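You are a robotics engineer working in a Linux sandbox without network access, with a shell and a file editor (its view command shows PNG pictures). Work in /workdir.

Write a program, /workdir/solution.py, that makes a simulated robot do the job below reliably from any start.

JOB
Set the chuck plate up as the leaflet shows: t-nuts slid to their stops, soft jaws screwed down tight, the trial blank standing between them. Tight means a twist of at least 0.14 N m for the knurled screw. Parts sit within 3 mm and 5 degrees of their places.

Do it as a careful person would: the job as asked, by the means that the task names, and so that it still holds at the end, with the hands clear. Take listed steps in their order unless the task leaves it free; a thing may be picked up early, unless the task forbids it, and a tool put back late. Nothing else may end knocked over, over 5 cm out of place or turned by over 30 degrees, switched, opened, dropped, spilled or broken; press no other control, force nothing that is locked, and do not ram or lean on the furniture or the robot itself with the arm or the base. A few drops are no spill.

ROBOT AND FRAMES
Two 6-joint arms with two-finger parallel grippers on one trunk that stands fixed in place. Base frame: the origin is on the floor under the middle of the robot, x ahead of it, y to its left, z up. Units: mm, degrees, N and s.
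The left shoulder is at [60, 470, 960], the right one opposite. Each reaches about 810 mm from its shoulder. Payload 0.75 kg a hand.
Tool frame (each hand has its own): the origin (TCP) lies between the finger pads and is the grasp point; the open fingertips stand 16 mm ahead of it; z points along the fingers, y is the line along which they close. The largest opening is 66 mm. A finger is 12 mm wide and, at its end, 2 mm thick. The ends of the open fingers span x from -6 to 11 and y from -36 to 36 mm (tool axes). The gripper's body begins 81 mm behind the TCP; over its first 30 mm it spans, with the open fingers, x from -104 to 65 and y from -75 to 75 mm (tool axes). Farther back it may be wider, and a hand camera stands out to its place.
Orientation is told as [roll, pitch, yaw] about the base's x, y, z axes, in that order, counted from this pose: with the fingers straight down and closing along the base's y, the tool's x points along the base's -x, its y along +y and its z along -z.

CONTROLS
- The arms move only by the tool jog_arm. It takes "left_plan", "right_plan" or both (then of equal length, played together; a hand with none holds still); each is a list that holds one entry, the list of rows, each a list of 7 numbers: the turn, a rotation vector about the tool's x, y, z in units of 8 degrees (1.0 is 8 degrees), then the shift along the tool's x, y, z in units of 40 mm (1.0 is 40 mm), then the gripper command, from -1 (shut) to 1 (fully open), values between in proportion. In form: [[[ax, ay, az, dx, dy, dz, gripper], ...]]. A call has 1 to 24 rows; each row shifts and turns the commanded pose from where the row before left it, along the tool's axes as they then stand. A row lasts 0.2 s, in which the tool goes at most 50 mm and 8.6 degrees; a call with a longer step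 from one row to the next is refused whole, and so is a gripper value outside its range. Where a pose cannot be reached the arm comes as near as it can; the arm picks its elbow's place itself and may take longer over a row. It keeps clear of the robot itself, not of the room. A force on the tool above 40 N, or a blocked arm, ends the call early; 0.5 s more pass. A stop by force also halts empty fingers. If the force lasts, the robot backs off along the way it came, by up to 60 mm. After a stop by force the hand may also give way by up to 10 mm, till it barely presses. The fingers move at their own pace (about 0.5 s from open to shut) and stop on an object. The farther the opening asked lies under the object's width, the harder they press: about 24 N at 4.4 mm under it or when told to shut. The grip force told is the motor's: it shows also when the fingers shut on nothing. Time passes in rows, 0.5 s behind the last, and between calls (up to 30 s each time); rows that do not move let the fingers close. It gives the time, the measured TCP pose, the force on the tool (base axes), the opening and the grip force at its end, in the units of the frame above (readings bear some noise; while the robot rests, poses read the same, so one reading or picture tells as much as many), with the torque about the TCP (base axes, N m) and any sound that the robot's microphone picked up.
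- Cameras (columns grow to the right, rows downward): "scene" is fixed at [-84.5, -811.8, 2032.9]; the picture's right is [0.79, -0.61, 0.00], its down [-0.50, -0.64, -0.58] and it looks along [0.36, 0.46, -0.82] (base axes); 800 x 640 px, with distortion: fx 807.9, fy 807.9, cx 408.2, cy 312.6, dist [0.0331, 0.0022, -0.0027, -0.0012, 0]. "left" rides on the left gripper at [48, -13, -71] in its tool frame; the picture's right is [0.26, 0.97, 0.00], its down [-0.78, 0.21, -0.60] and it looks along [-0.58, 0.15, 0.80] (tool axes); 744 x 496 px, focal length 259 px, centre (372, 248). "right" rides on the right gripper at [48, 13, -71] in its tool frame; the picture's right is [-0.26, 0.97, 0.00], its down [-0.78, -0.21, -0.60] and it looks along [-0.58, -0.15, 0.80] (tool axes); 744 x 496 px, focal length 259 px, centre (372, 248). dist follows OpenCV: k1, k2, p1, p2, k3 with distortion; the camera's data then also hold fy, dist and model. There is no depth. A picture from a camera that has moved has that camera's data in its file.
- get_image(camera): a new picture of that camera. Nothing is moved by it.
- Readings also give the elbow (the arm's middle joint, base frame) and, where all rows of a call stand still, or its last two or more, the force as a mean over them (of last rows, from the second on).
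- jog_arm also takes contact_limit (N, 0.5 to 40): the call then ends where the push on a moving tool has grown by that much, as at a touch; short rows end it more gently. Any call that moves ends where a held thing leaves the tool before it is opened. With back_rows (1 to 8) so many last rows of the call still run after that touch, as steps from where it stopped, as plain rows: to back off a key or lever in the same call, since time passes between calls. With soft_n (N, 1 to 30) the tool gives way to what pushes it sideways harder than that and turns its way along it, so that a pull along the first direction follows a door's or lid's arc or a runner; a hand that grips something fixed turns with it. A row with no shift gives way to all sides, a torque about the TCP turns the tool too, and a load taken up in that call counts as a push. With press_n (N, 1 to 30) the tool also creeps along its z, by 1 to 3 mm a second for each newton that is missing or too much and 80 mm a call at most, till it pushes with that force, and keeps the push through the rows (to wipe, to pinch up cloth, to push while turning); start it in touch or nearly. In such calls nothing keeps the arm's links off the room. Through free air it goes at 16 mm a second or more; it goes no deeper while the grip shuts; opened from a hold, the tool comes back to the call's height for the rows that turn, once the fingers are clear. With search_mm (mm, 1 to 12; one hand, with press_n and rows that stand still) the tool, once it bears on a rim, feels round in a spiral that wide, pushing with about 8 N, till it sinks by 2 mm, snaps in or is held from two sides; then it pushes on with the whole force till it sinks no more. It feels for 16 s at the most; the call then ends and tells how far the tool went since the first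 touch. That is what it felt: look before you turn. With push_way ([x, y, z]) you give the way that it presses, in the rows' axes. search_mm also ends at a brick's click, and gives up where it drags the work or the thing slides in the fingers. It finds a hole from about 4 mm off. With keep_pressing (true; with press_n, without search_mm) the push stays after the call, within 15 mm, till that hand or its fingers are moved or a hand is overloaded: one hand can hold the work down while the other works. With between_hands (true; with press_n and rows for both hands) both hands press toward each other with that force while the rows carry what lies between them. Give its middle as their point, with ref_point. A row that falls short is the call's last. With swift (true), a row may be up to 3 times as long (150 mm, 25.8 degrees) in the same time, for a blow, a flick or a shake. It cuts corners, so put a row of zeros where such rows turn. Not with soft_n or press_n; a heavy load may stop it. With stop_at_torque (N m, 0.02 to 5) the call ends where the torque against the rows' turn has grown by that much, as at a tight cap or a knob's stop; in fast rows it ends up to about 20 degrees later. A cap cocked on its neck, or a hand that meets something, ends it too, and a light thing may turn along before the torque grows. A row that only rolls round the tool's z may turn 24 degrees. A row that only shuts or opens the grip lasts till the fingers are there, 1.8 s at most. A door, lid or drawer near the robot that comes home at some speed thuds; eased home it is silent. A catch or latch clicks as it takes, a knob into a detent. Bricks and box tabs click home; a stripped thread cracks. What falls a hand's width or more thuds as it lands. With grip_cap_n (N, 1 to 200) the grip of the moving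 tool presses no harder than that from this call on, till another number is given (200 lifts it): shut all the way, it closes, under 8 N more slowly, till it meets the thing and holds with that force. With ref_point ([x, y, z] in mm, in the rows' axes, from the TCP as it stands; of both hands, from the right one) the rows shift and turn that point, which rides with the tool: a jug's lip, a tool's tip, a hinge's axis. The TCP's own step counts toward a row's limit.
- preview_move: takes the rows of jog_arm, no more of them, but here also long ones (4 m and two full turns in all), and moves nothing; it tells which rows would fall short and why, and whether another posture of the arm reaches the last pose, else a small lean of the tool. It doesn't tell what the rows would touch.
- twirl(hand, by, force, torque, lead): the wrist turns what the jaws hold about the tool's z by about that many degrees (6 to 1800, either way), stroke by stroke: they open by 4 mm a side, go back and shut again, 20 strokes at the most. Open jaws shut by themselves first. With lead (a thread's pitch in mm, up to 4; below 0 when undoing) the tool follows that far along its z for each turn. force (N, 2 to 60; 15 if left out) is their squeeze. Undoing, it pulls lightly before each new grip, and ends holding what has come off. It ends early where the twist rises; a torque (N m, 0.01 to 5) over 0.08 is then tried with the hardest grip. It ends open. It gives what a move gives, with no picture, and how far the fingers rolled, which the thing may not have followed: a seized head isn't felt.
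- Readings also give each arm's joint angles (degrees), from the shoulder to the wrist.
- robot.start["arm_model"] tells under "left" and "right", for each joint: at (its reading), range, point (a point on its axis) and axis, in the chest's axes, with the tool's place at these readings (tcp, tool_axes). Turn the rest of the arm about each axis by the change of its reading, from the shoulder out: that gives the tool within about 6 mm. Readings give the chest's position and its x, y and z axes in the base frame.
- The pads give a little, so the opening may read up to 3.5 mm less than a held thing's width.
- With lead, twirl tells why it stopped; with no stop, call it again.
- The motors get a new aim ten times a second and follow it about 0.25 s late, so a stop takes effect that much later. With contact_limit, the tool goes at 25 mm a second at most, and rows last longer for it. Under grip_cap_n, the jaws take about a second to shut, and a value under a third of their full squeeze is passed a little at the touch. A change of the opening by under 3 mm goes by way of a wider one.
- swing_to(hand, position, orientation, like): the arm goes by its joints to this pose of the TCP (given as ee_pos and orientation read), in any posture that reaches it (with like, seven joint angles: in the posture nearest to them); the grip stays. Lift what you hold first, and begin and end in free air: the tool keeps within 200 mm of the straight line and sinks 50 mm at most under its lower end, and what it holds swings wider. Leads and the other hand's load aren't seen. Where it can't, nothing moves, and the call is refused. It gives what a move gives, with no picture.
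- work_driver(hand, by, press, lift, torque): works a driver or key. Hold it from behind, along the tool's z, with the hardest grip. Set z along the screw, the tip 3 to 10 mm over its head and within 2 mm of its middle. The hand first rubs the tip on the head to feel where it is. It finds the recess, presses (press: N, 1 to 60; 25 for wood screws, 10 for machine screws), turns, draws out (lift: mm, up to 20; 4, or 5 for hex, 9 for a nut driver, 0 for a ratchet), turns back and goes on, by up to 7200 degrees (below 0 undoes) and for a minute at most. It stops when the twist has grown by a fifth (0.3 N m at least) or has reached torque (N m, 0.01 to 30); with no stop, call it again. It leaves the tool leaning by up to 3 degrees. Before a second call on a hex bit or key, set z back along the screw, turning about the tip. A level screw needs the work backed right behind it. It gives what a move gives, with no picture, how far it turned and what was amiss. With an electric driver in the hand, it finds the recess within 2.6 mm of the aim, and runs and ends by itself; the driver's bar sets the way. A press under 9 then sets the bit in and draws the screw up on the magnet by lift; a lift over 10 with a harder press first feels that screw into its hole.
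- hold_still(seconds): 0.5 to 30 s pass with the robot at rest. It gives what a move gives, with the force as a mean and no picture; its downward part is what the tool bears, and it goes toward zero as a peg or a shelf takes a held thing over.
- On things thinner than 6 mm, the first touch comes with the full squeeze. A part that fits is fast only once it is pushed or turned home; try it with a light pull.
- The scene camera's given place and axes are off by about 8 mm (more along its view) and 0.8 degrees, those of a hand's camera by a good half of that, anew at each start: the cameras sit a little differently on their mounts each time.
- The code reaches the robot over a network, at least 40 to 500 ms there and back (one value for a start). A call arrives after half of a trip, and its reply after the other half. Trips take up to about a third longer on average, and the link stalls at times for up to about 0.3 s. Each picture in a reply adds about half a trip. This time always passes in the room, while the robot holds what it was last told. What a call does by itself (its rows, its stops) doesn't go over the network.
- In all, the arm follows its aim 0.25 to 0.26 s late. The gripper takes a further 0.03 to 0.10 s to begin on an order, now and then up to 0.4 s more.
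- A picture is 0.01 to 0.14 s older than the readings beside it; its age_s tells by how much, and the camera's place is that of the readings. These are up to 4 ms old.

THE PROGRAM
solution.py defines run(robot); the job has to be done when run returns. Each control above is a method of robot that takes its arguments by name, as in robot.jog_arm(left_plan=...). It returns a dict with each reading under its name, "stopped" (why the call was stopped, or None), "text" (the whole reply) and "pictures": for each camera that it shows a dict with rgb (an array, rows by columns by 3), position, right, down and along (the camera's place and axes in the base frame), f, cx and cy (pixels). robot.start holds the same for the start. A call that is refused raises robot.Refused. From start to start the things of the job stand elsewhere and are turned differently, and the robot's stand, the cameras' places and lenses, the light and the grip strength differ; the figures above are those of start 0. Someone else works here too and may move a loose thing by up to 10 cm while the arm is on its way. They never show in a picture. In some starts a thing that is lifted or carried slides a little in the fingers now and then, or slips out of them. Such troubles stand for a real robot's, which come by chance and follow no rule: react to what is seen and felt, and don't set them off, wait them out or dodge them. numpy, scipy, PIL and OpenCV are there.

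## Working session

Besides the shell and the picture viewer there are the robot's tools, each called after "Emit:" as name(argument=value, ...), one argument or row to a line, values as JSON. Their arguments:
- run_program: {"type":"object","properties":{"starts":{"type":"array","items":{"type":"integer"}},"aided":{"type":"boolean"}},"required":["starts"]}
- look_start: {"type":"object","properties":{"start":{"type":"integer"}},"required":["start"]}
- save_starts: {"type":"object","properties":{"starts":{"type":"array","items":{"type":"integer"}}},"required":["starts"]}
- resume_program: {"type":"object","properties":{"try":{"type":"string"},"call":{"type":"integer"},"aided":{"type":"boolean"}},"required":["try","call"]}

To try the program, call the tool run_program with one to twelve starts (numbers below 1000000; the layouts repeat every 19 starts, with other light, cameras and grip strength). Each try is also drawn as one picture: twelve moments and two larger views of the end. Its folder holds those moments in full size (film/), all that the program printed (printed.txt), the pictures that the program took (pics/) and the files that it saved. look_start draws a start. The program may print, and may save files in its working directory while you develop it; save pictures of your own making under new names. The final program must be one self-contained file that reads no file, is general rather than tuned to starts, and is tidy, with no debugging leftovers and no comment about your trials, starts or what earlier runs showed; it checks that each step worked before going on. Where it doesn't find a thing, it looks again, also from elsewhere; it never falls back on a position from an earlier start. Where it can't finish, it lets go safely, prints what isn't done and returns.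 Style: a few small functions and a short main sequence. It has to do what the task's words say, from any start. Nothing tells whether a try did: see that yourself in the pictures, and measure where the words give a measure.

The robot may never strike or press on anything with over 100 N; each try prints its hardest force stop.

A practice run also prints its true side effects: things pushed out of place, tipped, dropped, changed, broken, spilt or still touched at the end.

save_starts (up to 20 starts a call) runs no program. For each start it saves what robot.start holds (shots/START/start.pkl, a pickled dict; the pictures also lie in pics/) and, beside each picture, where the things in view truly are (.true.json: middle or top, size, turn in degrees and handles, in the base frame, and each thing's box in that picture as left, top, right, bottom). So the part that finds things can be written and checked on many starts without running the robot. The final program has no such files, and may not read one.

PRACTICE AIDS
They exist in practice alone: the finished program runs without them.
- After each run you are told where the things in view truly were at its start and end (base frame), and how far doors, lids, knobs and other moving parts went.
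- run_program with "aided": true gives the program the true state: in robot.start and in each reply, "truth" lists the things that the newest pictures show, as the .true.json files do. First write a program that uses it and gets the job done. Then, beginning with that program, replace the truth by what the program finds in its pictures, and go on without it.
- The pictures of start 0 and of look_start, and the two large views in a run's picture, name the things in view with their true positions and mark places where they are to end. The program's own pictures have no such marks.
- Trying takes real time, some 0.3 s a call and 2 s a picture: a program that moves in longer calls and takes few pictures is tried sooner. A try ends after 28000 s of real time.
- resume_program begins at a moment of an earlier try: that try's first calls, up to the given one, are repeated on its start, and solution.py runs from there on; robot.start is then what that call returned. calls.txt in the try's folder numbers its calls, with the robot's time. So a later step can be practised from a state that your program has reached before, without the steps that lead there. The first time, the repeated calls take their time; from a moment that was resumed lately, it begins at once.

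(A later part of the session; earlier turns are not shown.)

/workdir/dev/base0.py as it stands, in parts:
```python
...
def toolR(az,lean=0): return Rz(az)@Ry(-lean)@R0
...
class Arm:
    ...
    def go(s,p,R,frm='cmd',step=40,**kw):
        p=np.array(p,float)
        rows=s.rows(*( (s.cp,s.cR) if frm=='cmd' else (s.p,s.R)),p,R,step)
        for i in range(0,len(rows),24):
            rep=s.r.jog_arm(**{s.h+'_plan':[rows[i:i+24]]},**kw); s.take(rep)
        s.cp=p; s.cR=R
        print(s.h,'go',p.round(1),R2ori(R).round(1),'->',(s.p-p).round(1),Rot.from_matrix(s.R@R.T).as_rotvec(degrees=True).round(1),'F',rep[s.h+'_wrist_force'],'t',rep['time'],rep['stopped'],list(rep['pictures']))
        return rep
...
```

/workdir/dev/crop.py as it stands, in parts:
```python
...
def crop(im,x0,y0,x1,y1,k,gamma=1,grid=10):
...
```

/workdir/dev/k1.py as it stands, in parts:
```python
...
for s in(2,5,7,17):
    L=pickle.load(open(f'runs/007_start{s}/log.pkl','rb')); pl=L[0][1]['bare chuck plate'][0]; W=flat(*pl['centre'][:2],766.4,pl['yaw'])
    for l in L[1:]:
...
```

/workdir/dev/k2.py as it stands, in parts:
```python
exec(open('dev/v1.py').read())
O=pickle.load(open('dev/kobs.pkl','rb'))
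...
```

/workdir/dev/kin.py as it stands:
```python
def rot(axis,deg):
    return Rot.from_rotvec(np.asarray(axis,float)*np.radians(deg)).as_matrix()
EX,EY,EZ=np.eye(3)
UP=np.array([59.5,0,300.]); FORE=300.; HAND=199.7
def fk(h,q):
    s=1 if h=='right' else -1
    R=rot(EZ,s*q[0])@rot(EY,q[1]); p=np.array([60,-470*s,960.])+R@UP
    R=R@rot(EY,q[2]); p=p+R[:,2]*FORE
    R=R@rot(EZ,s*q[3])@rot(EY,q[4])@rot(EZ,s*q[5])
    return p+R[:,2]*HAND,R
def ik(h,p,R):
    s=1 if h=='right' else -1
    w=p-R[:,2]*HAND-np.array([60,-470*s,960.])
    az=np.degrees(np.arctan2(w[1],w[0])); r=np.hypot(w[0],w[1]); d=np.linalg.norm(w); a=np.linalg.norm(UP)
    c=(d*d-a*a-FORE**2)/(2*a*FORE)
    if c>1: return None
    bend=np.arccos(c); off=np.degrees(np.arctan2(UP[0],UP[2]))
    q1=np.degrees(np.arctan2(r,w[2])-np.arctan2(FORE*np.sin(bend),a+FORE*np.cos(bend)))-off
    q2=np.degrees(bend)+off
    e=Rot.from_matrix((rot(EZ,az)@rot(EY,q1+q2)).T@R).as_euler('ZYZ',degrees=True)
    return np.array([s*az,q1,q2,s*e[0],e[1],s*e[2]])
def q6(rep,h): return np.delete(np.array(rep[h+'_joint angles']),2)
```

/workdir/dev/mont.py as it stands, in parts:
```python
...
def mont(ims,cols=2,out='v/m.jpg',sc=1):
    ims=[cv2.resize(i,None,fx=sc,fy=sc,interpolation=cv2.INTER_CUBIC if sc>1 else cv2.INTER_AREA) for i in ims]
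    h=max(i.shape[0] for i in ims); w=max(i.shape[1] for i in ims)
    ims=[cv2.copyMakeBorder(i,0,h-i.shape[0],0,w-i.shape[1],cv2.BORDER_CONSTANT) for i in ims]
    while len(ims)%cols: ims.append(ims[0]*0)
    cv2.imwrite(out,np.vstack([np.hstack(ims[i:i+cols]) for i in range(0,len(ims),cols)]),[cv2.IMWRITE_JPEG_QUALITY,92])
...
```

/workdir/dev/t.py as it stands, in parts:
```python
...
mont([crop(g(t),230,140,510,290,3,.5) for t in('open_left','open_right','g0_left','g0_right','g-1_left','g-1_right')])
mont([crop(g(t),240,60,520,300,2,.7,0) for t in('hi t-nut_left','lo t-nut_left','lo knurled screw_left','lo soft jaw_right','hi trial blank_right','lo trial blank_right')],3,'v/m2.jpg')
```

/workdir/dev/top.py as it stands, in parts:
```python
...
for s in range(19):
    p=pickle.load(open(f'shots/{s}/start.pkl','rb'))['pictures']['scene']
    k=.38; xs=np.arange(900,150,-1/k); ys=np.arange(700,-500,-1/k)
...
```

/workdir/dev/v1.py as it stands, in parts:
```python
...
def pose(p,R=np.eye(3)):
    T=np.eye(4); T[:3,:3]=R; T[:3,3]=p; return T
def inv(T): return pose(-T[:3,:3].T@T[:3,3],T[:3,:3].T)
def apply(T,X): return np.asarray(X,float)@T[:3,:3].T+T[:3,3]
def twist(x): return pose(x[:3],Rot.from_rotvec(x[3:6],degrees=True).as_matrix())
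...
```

Emit:
run_program(
  starts=[3],
  aided=true,
)

```text
start 3: the program ran to its end; ended at 20 s after 24 calls; force stops 0; side effects: none; picture: runs/008_start3/film.png
truly, at the start (base frame, mm): bare chuck plate middle [447.0, 160.0, 761.0], turned -17.0 degrees; t-nut middle [341.0, 447.0, 754.0], turned -48.0 degrees; soft jaw middle [395.0, -26.0, 757.0], turned 157.0 degrees; t-nut middle [346.0, 385.0, 754.0], turned -30.0 degrees; soft jaw middle [401.0, -152.0, 757.0], turned -154.0 degrees; t-nut middle [406.0, 391.0, 754.0], turned -9.0 degrees; soft jaw middle [337.0, -276.0, 757.0], turned 145.0 degrees; trial blank middle [506.0, -34.0, 777.0], turned 77.0 degrees; knurled screw middle [491.0, 450.0, 765.0], turned -90.0 degrees; knurled screw middle [491.0, 400.0, 765.0], turned -90.0 degrees; knurled screw middle [492.0, 350.0, 765.0], turned -90.0 degrees; screw holder middle [491.0, 400.0, 751.0], turned -90.0 degrees; leaflet middle [753.0, 219.0, 873.0], turned -76.0 degrees
truly, at the end (base frame, mm): bare chuck plate middle [400.0, 151.0, 761.0], turned 7.0 degrees; t-nut middle [341.0, 447.0, 754.0], turned -48.0 degrees; soft jaw middle [395.0, -26.0, 757.0], turned 157.0 degrees; t-nut middle [346.0, 385.0, 754.0], turned -30.0 degrees; soft jaw middle [401.0, -152.0, 757.0], turned -154.0 degrees; t-nut middle [406.0, 391.0, 754.0], turned -9.0 degrees; soft jaw middle [337.0, -276.0, 757.0], turned 145.0 degrees; trial blank middle [506.0, -34.0, 777.0], turned 77.0 degrees; knurled screw middle [491.0, 450.0, 765.0], turned -90.0 degrees; knurled screw middle [491.0, 400.0, 765.0], turned -90.0 degrees; knurled screw middle [492.0, 350.0, 765.0], turned -90.0 degrees; screw holder middle [491.0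, 400.0, 751.0], turned -90.0 degrees; leaflet middle [753.0, 219.0, 873.0], turned -76.0 degrees
left go [470.1 231.3 880. ] [  0.   0. -30.] -> [-1.9  2.1  0.7] [0.2 0.4 0.4] F [-1.9, 1.0, 0.6] t 1.7 None []
left go [470.1 231.3 815. ] [  0.   0. -30.] -> [ 3.9 -1.5  5.5] [-0.2 -0.4  0.2] F [0.8, 0.0, -0.5] t 2.7 None []
left go [467.  232.6 810.6] [  0.   0. -30.] -> [ 3.9 -1.1  4.3] [-0.1 -0.3  0.2] F [1.9, 0.1, 1.3] t 3.4 None []
left go [470.1 231.3 790. ] [  0.   0. -30.] -> [ 2.1 -0.4  5.2] [-0.1 -0.3  0.2] F [-0.5, 0.1, 0.6] t 4.2 None []
left go [468.4 231.7 785.8] [  0.   0. -30.] -> [ 3.9 -0.8  5.7] [-0.2 -0.4  0.2] F [0.4, -0.1, 0.7] t 5.0 None []
left go [466.7 232.  784.6] [  0.   0. -30.] -> [ 4.7 -0.7  5.3] [-0.2 -0.4  0.2] F [1.1, -0.2, 0.4] t 5.7 None []
left go [449.1 228.  784.6] [  0.   0. -30.] -> [16.4  4.   1.3] [-0.8 -1.5  1.6] F [17.0, -7.2, -3.1] t 6.9 None []
[([447.0, 160.0, 761.0], -17.0)]
left go [431.6 223.9 784.6] [  0.   0. -30.] -> [29.8 11.3  4.5] [-1.3 -3.   2.6] F [26.7, -7.3, -5.8] t 8.6 None []
[([446.0, 161.0, 761.0], -16.0)]
left go [414.  219.9 784.6] [  0.   0. -30.] -> [34.7 17.6  5.7] [-1.2 -3.   3.5] F [26.2, -4.0, -3.3] t 10.0 None []
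[([439.0, 161.0, 761.0], -13.0)]
left go [396.5 215.8 784.6] [  0.   0. -30.] -> [37.4 21.4  6.5] [-1.1 -3.1  3.8] F [26.4, -0.2, -2.8] t 11.5 None []
[([430.0, 161.0, 761.0], -9.0)]
left go [379.  211.8 784.6] [  0.   0. -30.] -> [32.5 22.9  6.4] [-0.4 -2.2  3.2] F [17.1, 5.3, 5.1] t 13.0 None []
[([416.0, 160.0, 761.0], -2.0)]
left go [362.2 205.3 784.6] [  0.   0. -30.] -> [46.9 29.6  7.2] [-0.9 -3.4  4.9] F [27.8, 3.4, -0.7] t 14.3 None []
[([415.0, 160.0, 761.0], -2.0)]
left go [346.4 196.6 784.6] [  0.   0. -30.] -> [36.3 26.2  7.2] [ 0.  -2.3  3.4] F [14.4, 9.3, 8.0] t 15.6 None []
[([400.0, 151.0, 761.0], 7.0)]
left go [332.  185.8 784.6] [  0.   0. -30.] -> [50.7 37.6  7.1] [-0.1 -2.8  4.9] F [0.0, -0.4, 0.7] t 17.4 stopped in row 4 (left hand): the arm was blocked (hand on something outside); the commanded pose is now the measured one []
[([400.0, 151.0, 761.0], 7.0)]
left go [394.7 232.4 791.7] [  0.   0. -30.] -> [44.  43.3 10.1] [-0.2 -2.8  5. ] F [-1.9, 1.3, 0.8] t 18.5 None []
left go [394.7 232.4 911.7] [  0.   0. -30.] -> [37.6 44.7 -0.5] [ 0.4 -1.7  5. ] F [0.4, -0.3, -1.9] t 19.7 None []
```

```bash
cd /workdir; cat > dev/e6.py <<'E'
def settle(A,p,R,n=4):
    p=np.array(p,float)
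    A.go(p,R)
    off=np.zeros(3)
    for i in range(n):
        e=p-A.p
        if np.linalg.norm(e)<1.5: break
        off+=e*0.8; A.go(p+off,R)
def push(L,robot,C,a,sgn,n):
    C=np.array([*C,0.]); a=np.radians(a); u=np.array([np.cos(a),np.sin(a),0]); v=sgn*np.array([-u[1],u[0],0])
    P=C+u*75-v*45-[5,7,0]
    L.go(P+[0,0,880],toolR(-30)); settle(L,P+[0,0,815],toolR(-30))
    settle(L,P+[0,0,790],toolR(-30))
    for i in range(n):
        r=L.go(L.cp+v*18,toolR(-30),step=6)
        r2=robot.get_image(camera='left'); t=[ (t['centre'],t['yaw']) for t in r2['truth'] if 'plate' in t['name']];print(t)
        if r['stopped']: break
    L.go(L.cp-v*55,L.cR); L.go(L.cp+[0,0,120],L.cR)
    return t[0]
def run(robot):
    L=Arm(robot,'left')
    L.g=-1
    C,a=(447,160),-17
    for k in range(2):
        C,a=push(L,robot,C[:2],a+120,1,6)
    C,a=push(L,robot,C[:2],a,1,6)
E
cat dev/base0.py dev/kin.py dev/e6.py | sed "s/^        print(s.h,'go'.*//" > solution.py
```

```text
(no output)
```

Emit:
run_program(
  starts=[3],
  aided=true,
)

```text
start 3: the program ran to its end; ended at 52 s after 65 calls; force stops 0; side effects: none; picture: runs/009_start3/film.png
truly, at the start (base frame, mm): bare chuck plate middle [447.0, 160.0, 761.0], turned -17.0 degrees; t-nut middle [341.0, 447.0, 754.0], turned -48.0 degrees; soft jaw middle [395.0, -26.0, 757.0], turned 157.0 degrees; t-nut middle [346.0, 385.0, 754.0], turned -30.0 degrees; soft jaw middle [401.0, -152.0, 757.0], turned -154.0 degrees; t-nut middle [406.0, 391.0, 754.0], turned -9.0 degrees; soft jaw middle [337.0, -276.0, 757.0], turned 145.0 degrees; trial blank middle [506.0, -34.0, 777.0], turned 77.0 degrees; knurled screw middle [491.0, 450.0, 765.0], turned -90.0 degrees; knurled screw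 middle [491.0, 400.0, 765.0], turned -90.0 degrees; knurled screw middle [492.0, 350.0, 765.0], turned -90.0 degrees; screw holder middle [491.0, 400.0, 751.0], turned -90.0 degrees; leaflet middle [753.0, 219.0, 873.0], turned -76.0 degrees
truly, at the end (base frame, mm): bare chuck plate middle [394.0, 148.0, 761.0], turned 11.0 degrees; t-nut middle [341.0, 447.0, 754.0], turned -48.0 degrees; soft jaw middle [395.0, -26.0, 757.0], turned 157.0 degrees; t-nut middle [346.0, 385.0, 754.0], turned -30.0 degrees; soft jaw middle [401.0, -152.0, 757.0], turned -154.0 degrees; t-nut middle [406.0, 391.0, 754.0], turned -9.0 degrees; soft jaw middle [337.0, -276.0, 757.0], turned 145.0 degrees; trial blank middle [506.0, -34.0, 777.0], turned 77.0 degrees; knurled screw middle [491.0, 450.0, 765.0], turned -90.0 degrees; knurled screw middle [491.0, 400.0, 765.0], turned -90.0 degrees; knurled screw middle [492.0, 350.0, 765.0], turned -90.0 degrees; screw holder middle [491.0, 400.0, 751.0], turned -90.0 degrees; leaflet middle [753.0, 219.0, 873.0], turned -76.0 degrees
[([447.0, 160.0, 761.0], -17.0)]
[([446.0, 160.0, 761.0], -16.0)]
[([437.0, 162.0, 761.0], -12.0)]
[([428.0, 161.0, 761.0], -7.0)]
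[([417.0, 159.0, 761.0], -2.0)]
[([409.0, 157.0, 761.0], 2.0)]
[([408.0, 156.0, 761.0], 3.0)]
[([408.0, 156.0, 761.0], 3.0)]
[([407.0, 156.0, 761.0], 3.0)]
[([395.0, 149.0, 761.0], 10.0)]
[([395.0, 149.0, 761.0], 10.0)]
[([394.0, 148.0, 761.0], 11.0)]
[([394.0, 148.0, 761.0], 11.0)]
[([394.0, 148.0, 761.0], 11.0)]
[([394.0, 148.0, 761.0], 11.0)]
[([394.0, 148.0, 761.0], 11.0)]
[([394.0, 148.0, 761.0], 11.0)]
[([394.0, 148.0, 761.0], 11.0)]
```

```bash
cd /workdir; python3 - <<'E'
import pickle,sys,cv2
sys.path.insert(0,'dev'); from mont import mont
for r in ('003_start3','005_start3'):
    L=pickle.load(open(f'runs/{r}/log.pkl','rb'))
    print(r,[l[0] for l in L])
L=pickle.load(open('runs/007_start5/log.pkl','rb'))
ims=[]
for l in L[1:]:
    if l[0].startswith('lo') :
        ims.append(list(l[1]['pictures'].values())[0]['rgb'][...,::-1])
mont(ims,2,'v/m.jpg',1)
E
```

```text
003_start3 ['a', 'p1', 'p2', 'p3', 'p4', 'p5', 'n1', 'n2', 's1', 's2', 'shut', 'leaf', 'leaf2']
005_start3 ['j0_right', 'j1_right', 'j2_right', 'ju0_left', 'ju1_left', 'ju2_left', 'slot0_right', 'slot1_right', 'slot2_right', 'd0_left', 'd1_left', 'd2_left', 'd3_left', 'd4_left', 'd4_scene']
```

View /workdir/v/m.jpg

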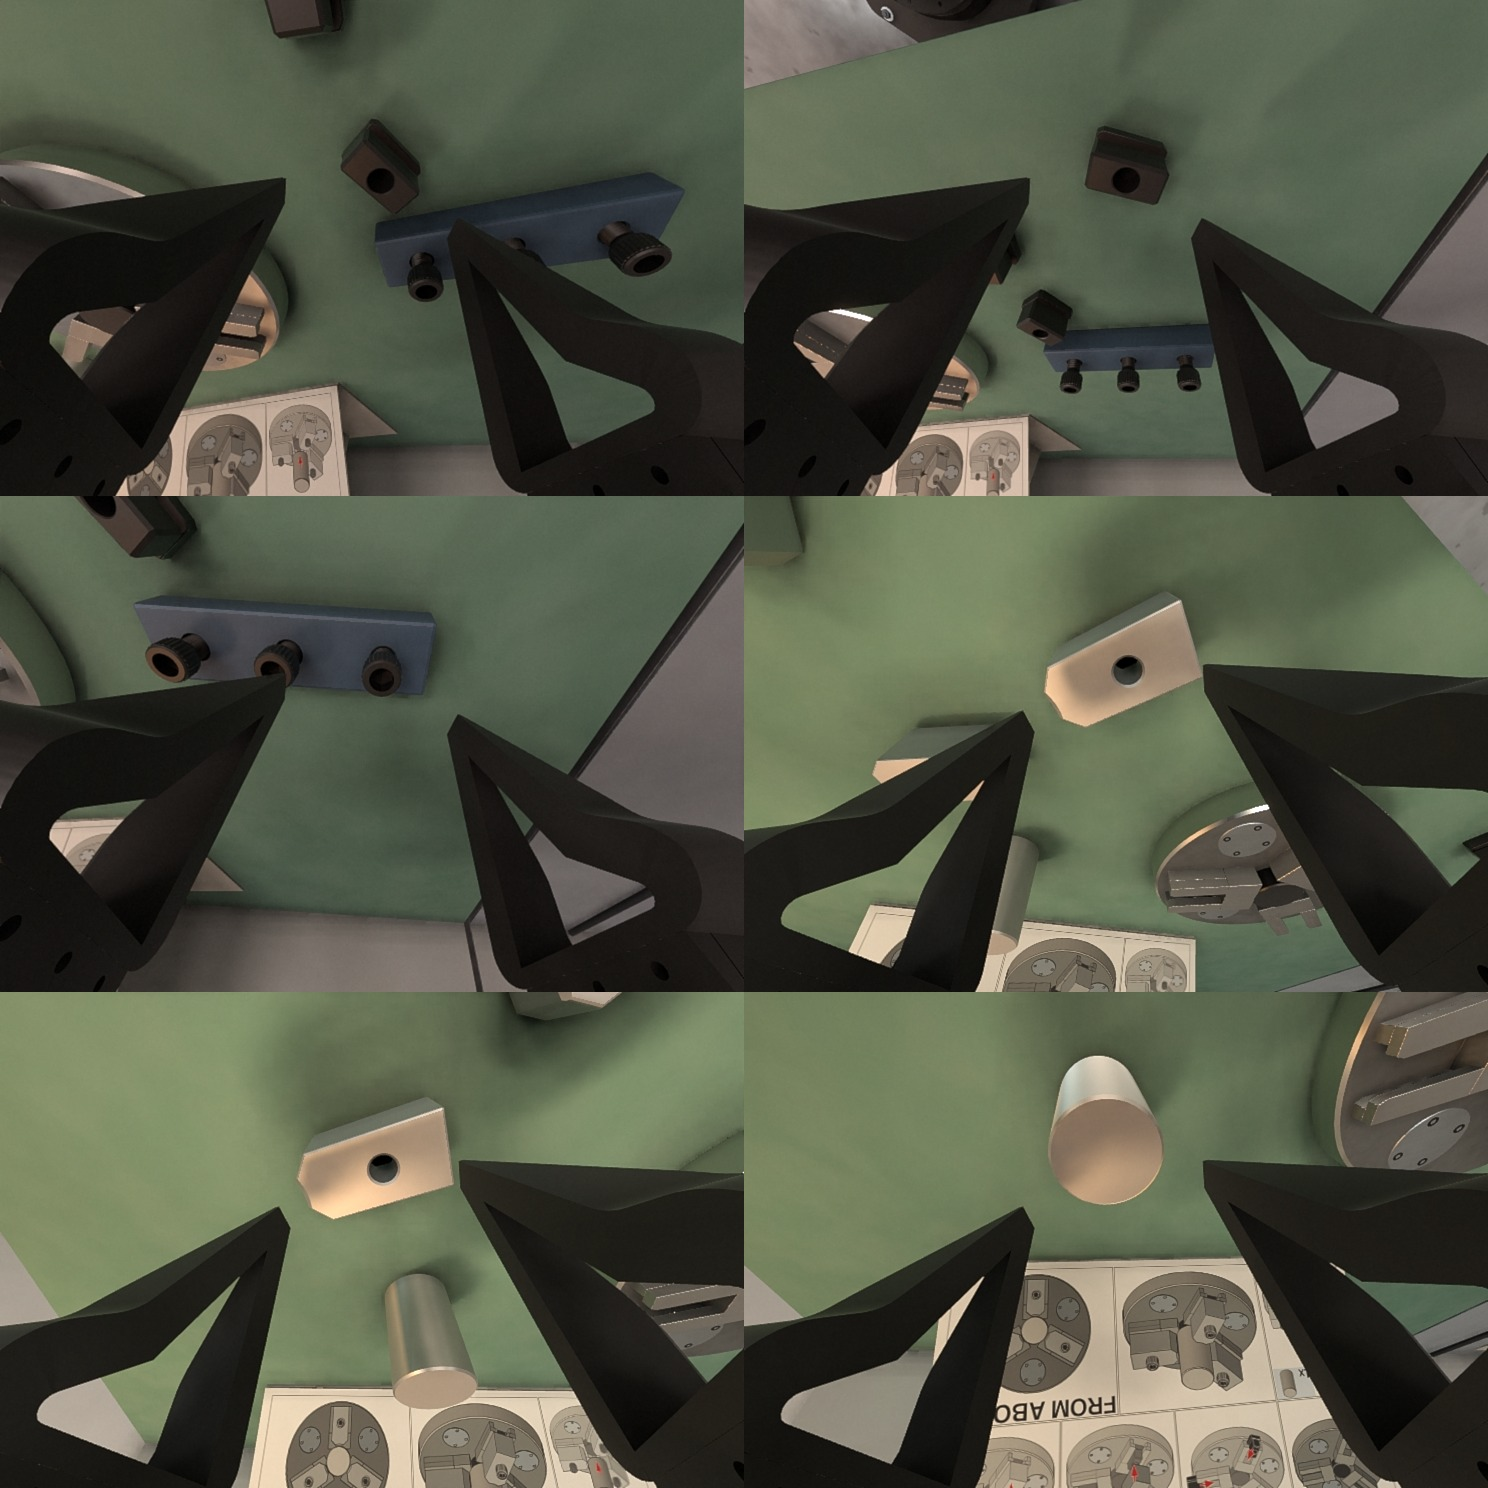

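```bash
cd /workdir; python3 - <<'E'
import pickle,sys,cv2,numpy as np
sys.path.insert(0,'dev'); from mont import mont; from crop import crop
L=pickle.load(open('runs/007_start5/log.pkl','rb'))
ims=[]
for l in L[1:]:
    if l[0][0] in 'og':
        print(l[0],l[2]['left_finger_gap'],l[2]['right_finger_gap'])
        ims.append(crop(list(l[1]['pictures'].values())[0]['rgb'][...,::-1],0,100,744,496,1,.5,50))
mont([ims[i] for i in (0,3,1,4,2,5)],2,'v/m.jpg',1)
E
```

```text
open_left 66.0 66.0
g0_left 33.0 66.0
g-1_left 0.0 66.0
open_right 66.0 66.0
g0_right 66.0 33.0
g-1_right 66.0 0.0
```

View /workdir/v/m.jpg

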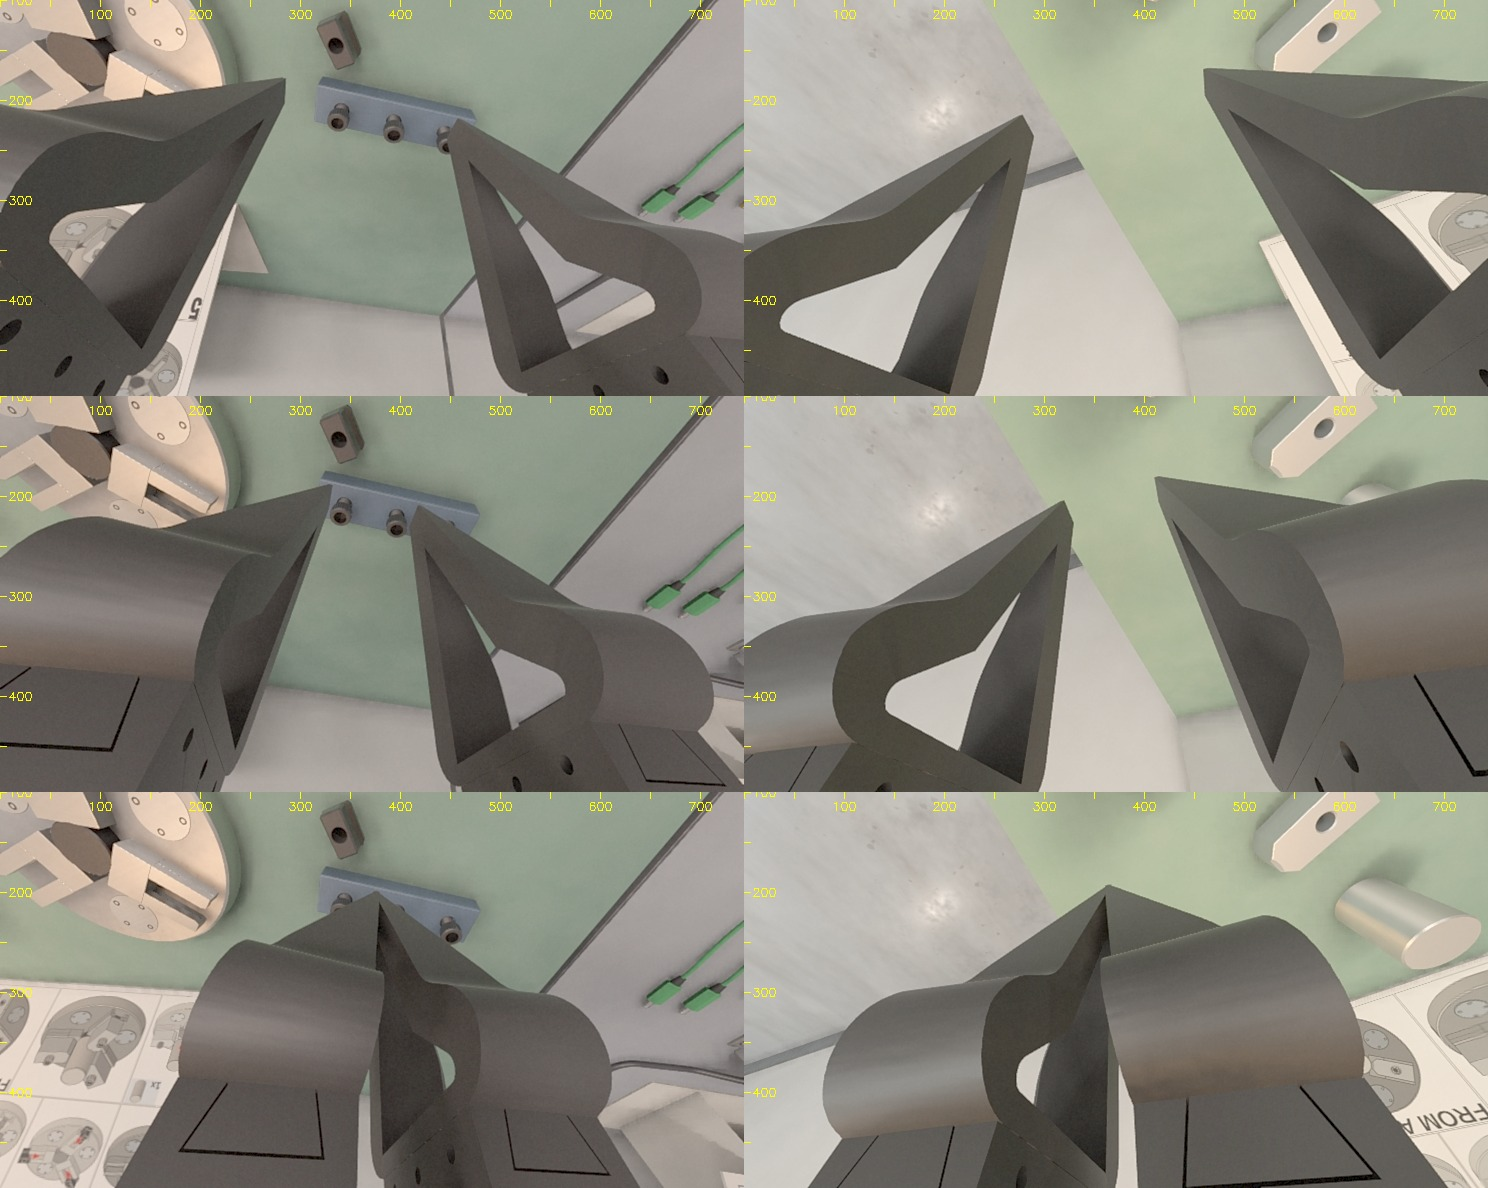

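```bash
cd /workdir; cat > dev/f2.py <<'E'
exec(open('dev/v1.py').read())
def cam0(h):
    s=1 if h=='left' else -1
    R=Rot.from_matrix(np.array([[0.257*s,0.966,0],[-0.775,0.206*s,-0.597],[-0.577,0.153*s,0.802]]).T).as_matrix()
    return pose([48,-13*s,-71],R)
F=259.3; C0=np.array([372,248.])
def pix(X): return X[...,:2]/X[...,2:]*F+C0
def edge(img,uv,n,reach):
    t=np.arange(-reach-1,reach+1.01,.5); g=(uv[:,None]+t[:,None]*n[:,None]).astype(np.float32)
    p=cv2.remap(img,g[...,0],g[...,1],cv2.INTER_LINEAR,borderMode=cv2.BORDER_REPLICATE)
    d=(p[:,2:]-p[:,:-2]).sum(2); t=t[1:-1]
    i=d[:,1:-1].argmax(1)+1; k=np.arange(len(i)); a,b,c=d[k,i-1],d[k,i],d[k,i+1]
    return t[i]+.25*np.clip((c-a)/np.maximum(2*b-a-c,1e-6),-2,2),b
def finger(sh,gap,L=40):
    P=[];D=[];O=[]
    for s in(-1,1):
        y=s*(gap/2+sh[6]); a=np.array([-sh[0],y,16]); b=np.array([sh[0],y,16]); c=np.array([sh[0],y+s*sh[1],16])
        for p,q,n in((a+[-sh[2]*1,0,-1],a+[-sh[2]*L*1.3,0,-L*1.3],20),(a*.9+b*.1,a*.1+b*.9,10),(c+[sh[3]*2,s*sh[4]*2,-2],c+[sh[3]*L,s*sh[4]*L,-L],20)):
            P.append(np.linspace(p,q,n)); D.append(np.tile(q-p,(n,1))); O.append(np.tile([0,y+s*4,0],(n,1)))
    return np.vstack(P),np.vstack(D),np.vstack(O)
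data=[]
for s in(2,5,7,17):
    L=pickle.load(open(f'runs/007_start{s}/log.pkl','rb'))
    for h in('left','right'):
        data.append((s,h,[(l[1]['pictures'][h]['rgb'],l[2][h+'_finger_gap']) for l in L[1:] if l[0] in('open_'+h,'g0_'+h) or l[0] in('hi t-nut_'+h,'hi soft jaw_'+h)][:3]))
for s in range(19):
    st=pickle.load(open(f'shots/{s}/start.pkl','rb'))
    for h in('left','right'): data.append((s,h,[(st['pictures'][h]['rgb'],66)]))
    if s<3: print(st['pictures']['left']['f'],st['pictures']['left']['cx'],st['pictures']['left']['cy'])
data=[(s,h,[(cv2.GaussianBlur(i.astype(np.float32),(0,0),.7),g) for i,g in ims]) for s,h,ims in data]
sh=np.array([6,1.5,0.0,.3,.4,0,0]); X=np.zeros((len(data),6))
def proj(h,x,sh,gap):
    P,D,O=finger(sh,gap); T=inv(twist(np.r_[x[:3],0,0,0])@cam0(h)@twist(np.r_[0,0,0,x[3:]])); uv=pix(apply(T,P)); d=pix(apply(T,P+D*1e-3))-uv
    n=np.c_[d[:,1],-d[:,0]]; n/=np.linalg.norm(n,axis=1)[:,None]; n*=np.sign(((uv-pix(apply(T,O)))*n).sum(1))[:,None]
    return uv,n
from scipy.sparse import lil_matrix
for reach,fs in((25,5),(15,3),(8,2),(4,1),(2,.4),(2,.3)):
    obs=[]
    for k,(s,h,ims) in enumerate(data):
        for img,g in ims:
            uv,n=proj(h,X[k],sh,g); t,b=edge(img,uv,n,reach); obs.append((k,h,g,uv+n*t[:,None],n,b>15))
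    def res(z):
        sh=z[:7]; X=z[7:].reshape(-1,6)
        return np.r_[np.concatenate([((proj(h,X[k],sh,g)[0]-uv)*n).sum(1)*w for k,h,g,uv,n,w in obs]),(X/[4,4,4,.4,.4,.4]*.3).ravel(),sh[5],sh[6]*30]
    z=np.r_[sh,X.ravel()]; S=lil_matrix((len(res(z)),len(z)),dtype=int); S[:,:7]=1
    for i,o in enumerate(obs): S[i*100:i*100+100,7+6*o[0]:13+6*o[0]]=1
    for i in range(X.size): S[len(obs)*100+i,7+i]=1
    r=least_squares(res,z,jac_sparsity=S,loss='soft_l1',f_scale=fs,max_nfev=25,x_scale='jac',tr_options=dict(atol=1e-10,btol=1e-10)); sh=r.x[:7]; X=r.x[7:].reshape(-1,6)
    print(reach,sh.round(3).tolist(),np.median(abs(r.fun[:len(obs)*100])),X.mean(0),X.std(0))
for d,x in list(zip(data,X))[:8]: print(d[:2],x)
ims=[]
for k in(0,1,2,3):
    s,h,im=data[k]; img,g=im[0]; uv,n=proj(h,X[k],sh,g); c=crop(img.astype(np.uint8)[...,::-1],150,130,600,400,2,.5,0)
    for p in uv: cv2.circle(c,tuple(((p-[150,130]+.5)*2).astype(int)),1,(0,0,255),-1)
    ims.append(c)
mont(ims,2)
E
time python3 dev/f2.py; python3 dev/k2.py | grep ' gb '
```

```text
259.3 372.0 248.0
259.3 372.0 248.0
259.3 372.0 248.0
25 [5.576, 1.741, 0.165, 0.229, 0.281, 0.0, 1.371] 0.6659678353470098 [-2.3  -0.21 -3.21  1.15 -0.06  0.05] [3.81 4.14 5.23 1.15 2.46 0.91]
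15 [5.411, 0.927, 0.162, 0.255, 0.267, 0.0, 1.645] 0.3132147568467654 [-1.07 -0.79 -4.11  0.49  0.27 -0.08] [3.1  5.41 5.82 0.64 2.69 1.4 ]
8 [5.438, 0.461, 0.158, 0.253, 0.286, 0.0, 1.559] 0.2411964381156978 [-0.9  -0.65 -3.54  0.23  0.21 -0.09] [3.09 5.39 5.66 0.46 2.65 1.49]
4 [5.381, 0.692, 0.159, 0.253, 0.288, 0.0, 1.449] 0.1875644651249217 [-0.96 -0.51 -3.07  0.18  0.14 -0.07] [3.04 5.34 5.58 0.44 2.59 1.41]
2 [5.197, 1.412, 0.16, 0.256, 0.282, 0.0, 1.067] 0.1545932339348826 [-1.3  -0.44 -2.    0.14  0.11 -0.05] [2.98 5.34 5.45 0.45 2.55 1.3 ]
2 [5.139, 1.605, 0.16, 0.256, 0.281, 0.0, 0.9] 0.14270748943313738 [-1.49 -0.4  -1.6   0.14  0.09 -0.03] [2.98 5.28 5.37 0.46 2.49 1.2 ]
(2, 'left') [-4.71  3.62 -1.6   0.11 -1.82 -0.86]
(2, 'right') [ 1.57 -8.25  0.15  0.8   0.89 -0.06]
(5, 'left') [ 0.54  3.42 -4.27 -0.03 -1.77  0.42]
(5, 'right') [-4.43 -4.15 -0.9   0.39  2.26  0.66]
(7, 'left') [-3.5   4.85  0.66 -0.32 -1.94 -0.55]
(7, 'right') [-5.19 -7.19  1.99 -0.42  1.41  0.31]
(17, 'left') [-0.97  5.84  0.08  0.6  -1.16 -0.46]
(17, 'right') [ 3.4  -2.53 -9.89  0.7   2.08  0.52]
2 left gb dq [ 0.58  0.46  0.92 -1.92  0.16  0.46] cam [-0.45  3.52  1.48  0.32  0.03  0.03] g [ 0.28 -0.39 -0.54] b [ 3.53 -4.03 -3.54 -0.52 -0.9  -0.05] rms [0.49 0.53 0.33 0.14 0.13 0.09]
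2 right gb dq [-1.32 -0.67  1.15  4.26 -0.98  1.48] cam [-5.47 -4.24  2.66  0.21 -0.05  0.07] g [ 0.94 -0.6  -1.85] b [-4.45 -2.07 -7.8   0.98 -0.74 -0.12] rms [0.57 0.68 0.31 0.08 0.1  0.16]
5 left gb dq [-1.32  0.71 -0.12  4.36 -2.12 -8.54] cam [-0.29 -0.81 -2.88 -0.56  0.55  0.52] g [ 0.11 -0.56 -0.13] b [-8.64  2.87 -1.5  -0.4  -0.72  0.12] rms [0.36 0.42 0.33 0.13 0.14 0.08]
5 right gb dq [-0.78 -0.23  0.56  1.49  1.46  5.59] cam [-0.15  0.82  4.19  0.4   0.37  0.34] g [-0.56  1.12 -1.19] b [ 2.05  1.96 -0.4   0.32 -0.04 -0.07] rms [0.39 0.15 0.19 0.07 0.09 0.1 ]
7 left gb dq [-0.31  0.33  0.37  0.61  1.16  8.29] cam [ 1.21  0.11  4.11 -0.28 -0.04 -0.15] g [ 0.3  -0.84  0.01] b [ 4.31 -1.15 -0.52 -0.45 -0.46  0.03] rms [0.46 0.38 0.3  0.13 0.13 0.1 ]
7 right gb dq [ 0.4  -0.04  0.63 -0.74 -0.5   0.02] cam [-3.66  2.11  5.75 -0.14  0.17  0.19] g [ 0.15 -1.4   0.42] b [ 1.44  0.75 -2.79  0.03 -0.51  0.04] rms [0.36 0.2  0.26 0.09 0.1  0.06]
17 left gb dq [-1.02  0.07  0.49  3.47 -1.56  0.02] cam [ 3.61 -1.5   1.92  0.28  0.13  0.03] g [-0.01  0.24 -0.24] b [-4.64  1.99 -1.36 -0.2  -0.44  0.09] rms [0.29 0.21 0.2  0.1  0.13 0.05]
17 right gb dq [ 0.35  0.02  0.59 -1.04 -0.71 -0.7 ] cam [ 0.33 -1.51 -8.27 -0.1   0.07  0.04] g [ 0.18 -0.14  0.06] b [ 0.03  1.12 -1.38  0.04 -0.49  0.03] rms [0.1  0.14 0.18 0.08 0.04 0.03]
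real	0m32.256s
user	0m31.298s
sys	0m0.811s
```

View /workdir/v/m.jpg

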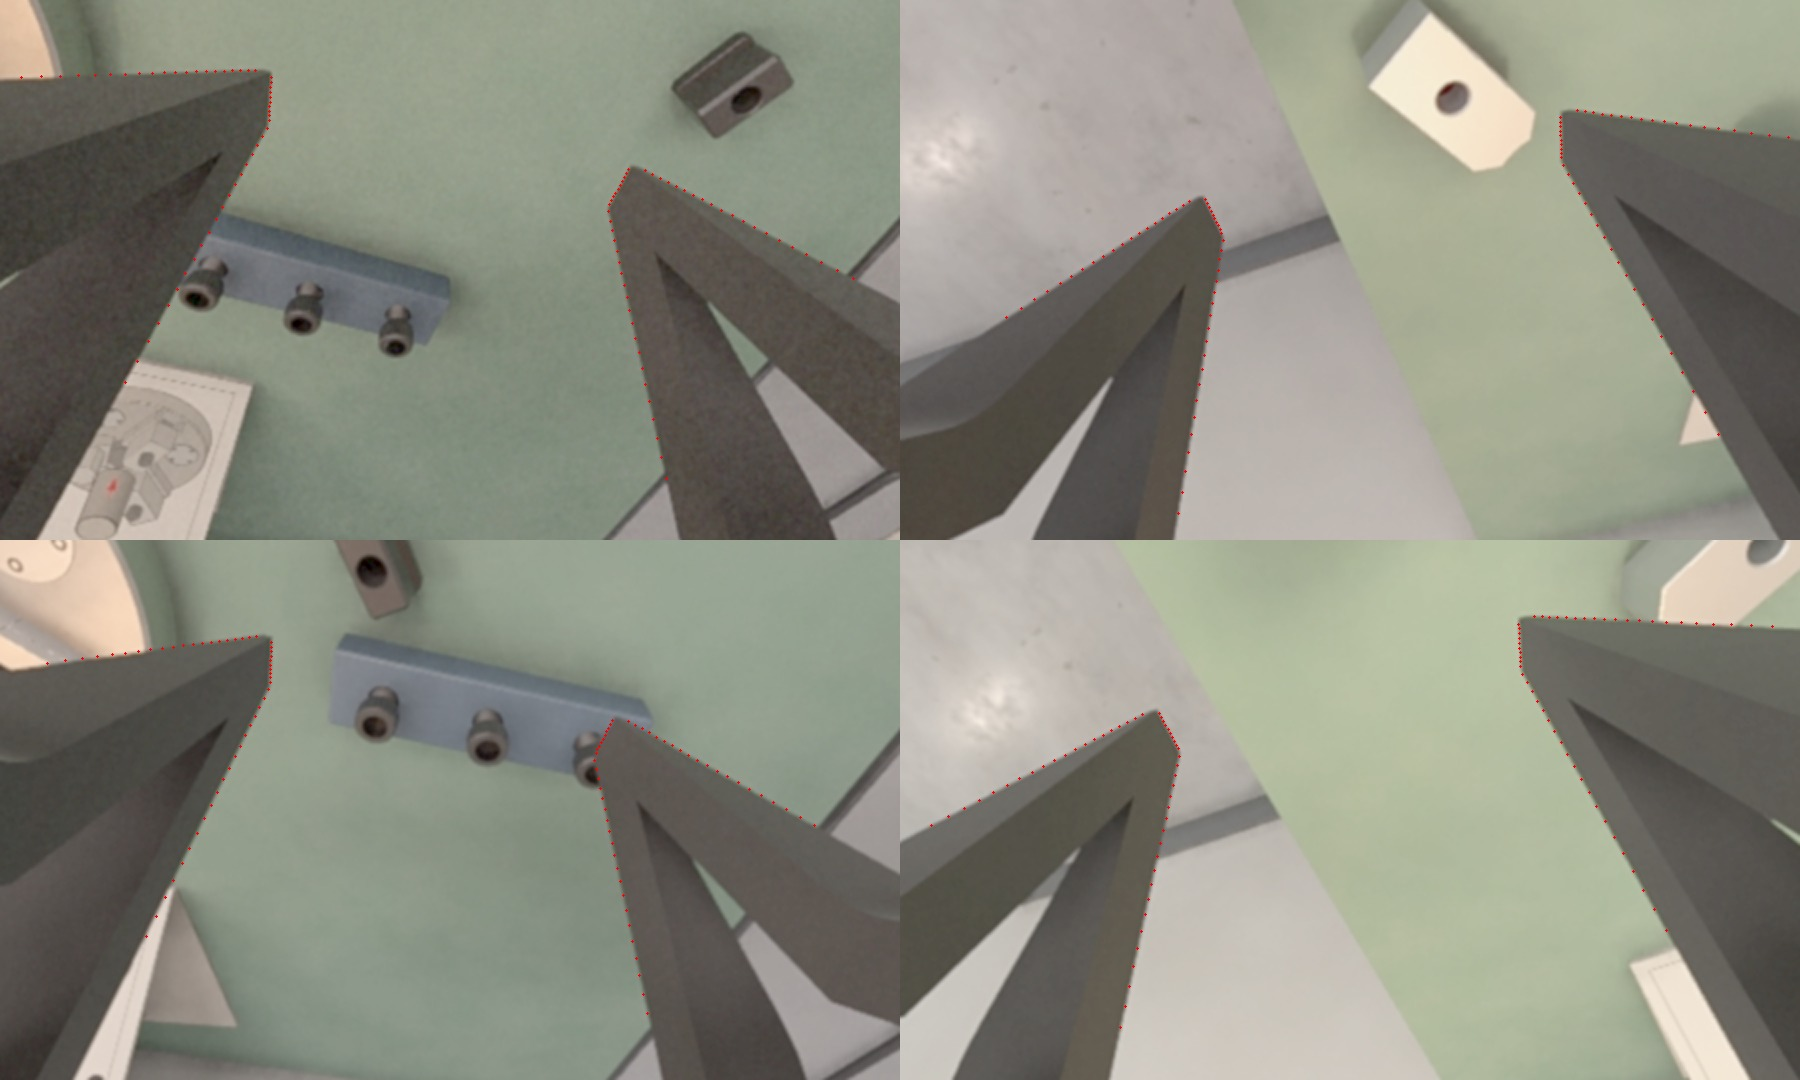

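```bash
cd /workdir; python3 - <<'E'
s=open('dev/f2.py').read()
s=s.replace("(a+[-sh[2]*1,0,-1],a+[-sh[2]*L*1.3,0,-L*1.3],20)","(a+[-sh[2]*1,s*sh[5],-1],a+[-sh[2]*L*1.3,s*sh[5]*L*1.3,-L*1.3],20)")
i=s.index("    def res(z):"); j=s.index("for d,x in list")
s=s[:i]+'''    for it in range(4):
        n_=7+X.size; H=np.zeros((n_,n_)); g_=np.zeros(n_); E=[]
        for k,h,g,uv,n,w in obs:
            f=lambda z:((proj(h,z[7:],z[:7],g)[0]-uv)*n).sum(1)*w
            z=np.r_[sh,X[k]]; r=f(z); J=np.array([(f(z+d*1e-4)-r)/1e-4 for d in np.eye(13)]).T; W=1/(1+(r/fs)**2)/(fs*2)**2
            ix=np.r_[0:7,7+6*k:13+6*k]; H[np.ix_(ix,ix)]+=J.T@(J*W[:,None]); g_[ix]+=J.T@(r*W); E.append(r)
        pr=np.r_[[1e-3]*6,PR,np.tile(1/np.array([3,3,3,.3,.3,.3])**2,len(X))]; z=np.r_[sh,X.ravel()]
        z-=np.linalg.solve(H+np.diag(pr),g_+pr*z); sh=z[:7]; X=z[7:].reshape(-1,6)
    print(reach,sh.round(3).tolist(),np.median(abs(np.array(E))),X[::2].mean(0),X[1::2].mean(0),X.std(0))
'''+s[j:]
s=s.replace("sh=np.array([6,1.5,0.0,.3,.4,0,0])","PR=1.;sh=np.array([5.5,1.5,0.16,.25,.28,0,0])")
open('dev/f2.py','w').write(s)
E
time python3 dev/f2.py
```

```text
259.3 372.0 248.0
259.3 372.0 248.0
259.3 372.0 248.0
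25 [4.887, 4.433, 0.304, 0.267, 0.251, 0.073, 0.793] 0.7691621967243649 [-0.93  0.1  -0.83 -0.03 -0.    0.01] [-1.35 -0.64  0.51 -0.01 -0.   -0.  ] [2.79 2.36 2.85 0.04 0.05 0.06]
15 [4.822, 3.602, 0.331, 0.238, 0.337, 0.088, 0.54] 0.3502582751756601 [-1.5   0.22 -1.06 -0.04 -0.    0.02] [-2.13 -1.05  0.93 -0.01  0.    0.03] [3.12 2.72 3.52 0.05 0.05 0.12]
8 [4.874, 2.895, 0.338, 0.224, 0.376, 0.091, 0.431] 0.23929181711908604 [-1.79  0.25 -0.84 -0.05 -0.    0.03] [-2.56 -1.21  1.31 -0.01  0.01  0.04] [3.17 2.79 3.88 0.07 0.06 0.17]
4 [4.89, 2.45, 0.345, 0.215, 0.403, 0.094, 0.216] 0.1370754983216714 [-2.19  0.31 -0.26 -0.08  0.01  0.06] [-3.01 -1.31  1.84  0.01  0.02  0.05] [3.19 2.8  4.   0.12 0.1  0.23]
2 [4.869, 2.393, 0.352, 0.209, 0.418, 0.097, 0.062] 0.09774500395165106 [-2.43  0.28  0.22 -0.1   0.05  0.09] [-3.24 -1.36  2.16  0.02  0.02  0.02] [3.24 2.8  4.03 0.21 0.18 0.26]
2 [4.87, 2.371, 0.354, 0.208, 0.422, 0.098, 0.04] 0.08916330090008148 [-2.46  0.25  0.3  -0.12  0.07  0.1 ] [-3.28 -1.37  2.16  0.03  0.01  0.03] [3.25 2.8  4.04 0.24 0.2  0.27]
(2, 'left') [-6.87  0.14  0.96  0.16  0.19 -0.34]
(2, 'right') [ 0.79 -6.11  2.86  0.24 -0.21 -0.14]
(5, 'left') [-0.9  -0.62 -1.25 -0.54  0.36  0.78]
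(5, 'right') [-6.54 -0.69  1.65  0.44  0.24  0.18]
(7, 'left') [-5.43  1.69  3.19 -0.33 -0.09 -0.11]
(7, 'right') [-7.16 -5.11  4.16 -0.15  0.13 -0.02]
(17, 'left') [-2.27  3.06  2.73  0.25  0.36 -0.21]
(17, 'right') [ 2.26  1.84 -6.58 -0.07 -0.06  0.21]
real	0m12.305s
user	0m11.875s
sys	0m0.568s
```

```bash
cd /workdir; python3 - <<'E'
import pickle,sys,cv2,numpy as np
sys.path.insert(0,'dev'); from mont import mont; from crop import crop
ims=[]
for s in (2,5,7,17):
  L=pickle.load(open(f'runs/007_start{s}/log.pkl','rb'))
  for l in L[1:]:
    if l[0].startswith('lo t-nut') or l[0].startswith('lo knu'):
        ims.append(crop(list(l[1]['pictures'].values())[0]['rgb'][...,::-1],310,100,460,230,3,.5,0))
mont(ims,3,'v/m.jpg',1)
E
```

```text
(no output)
```

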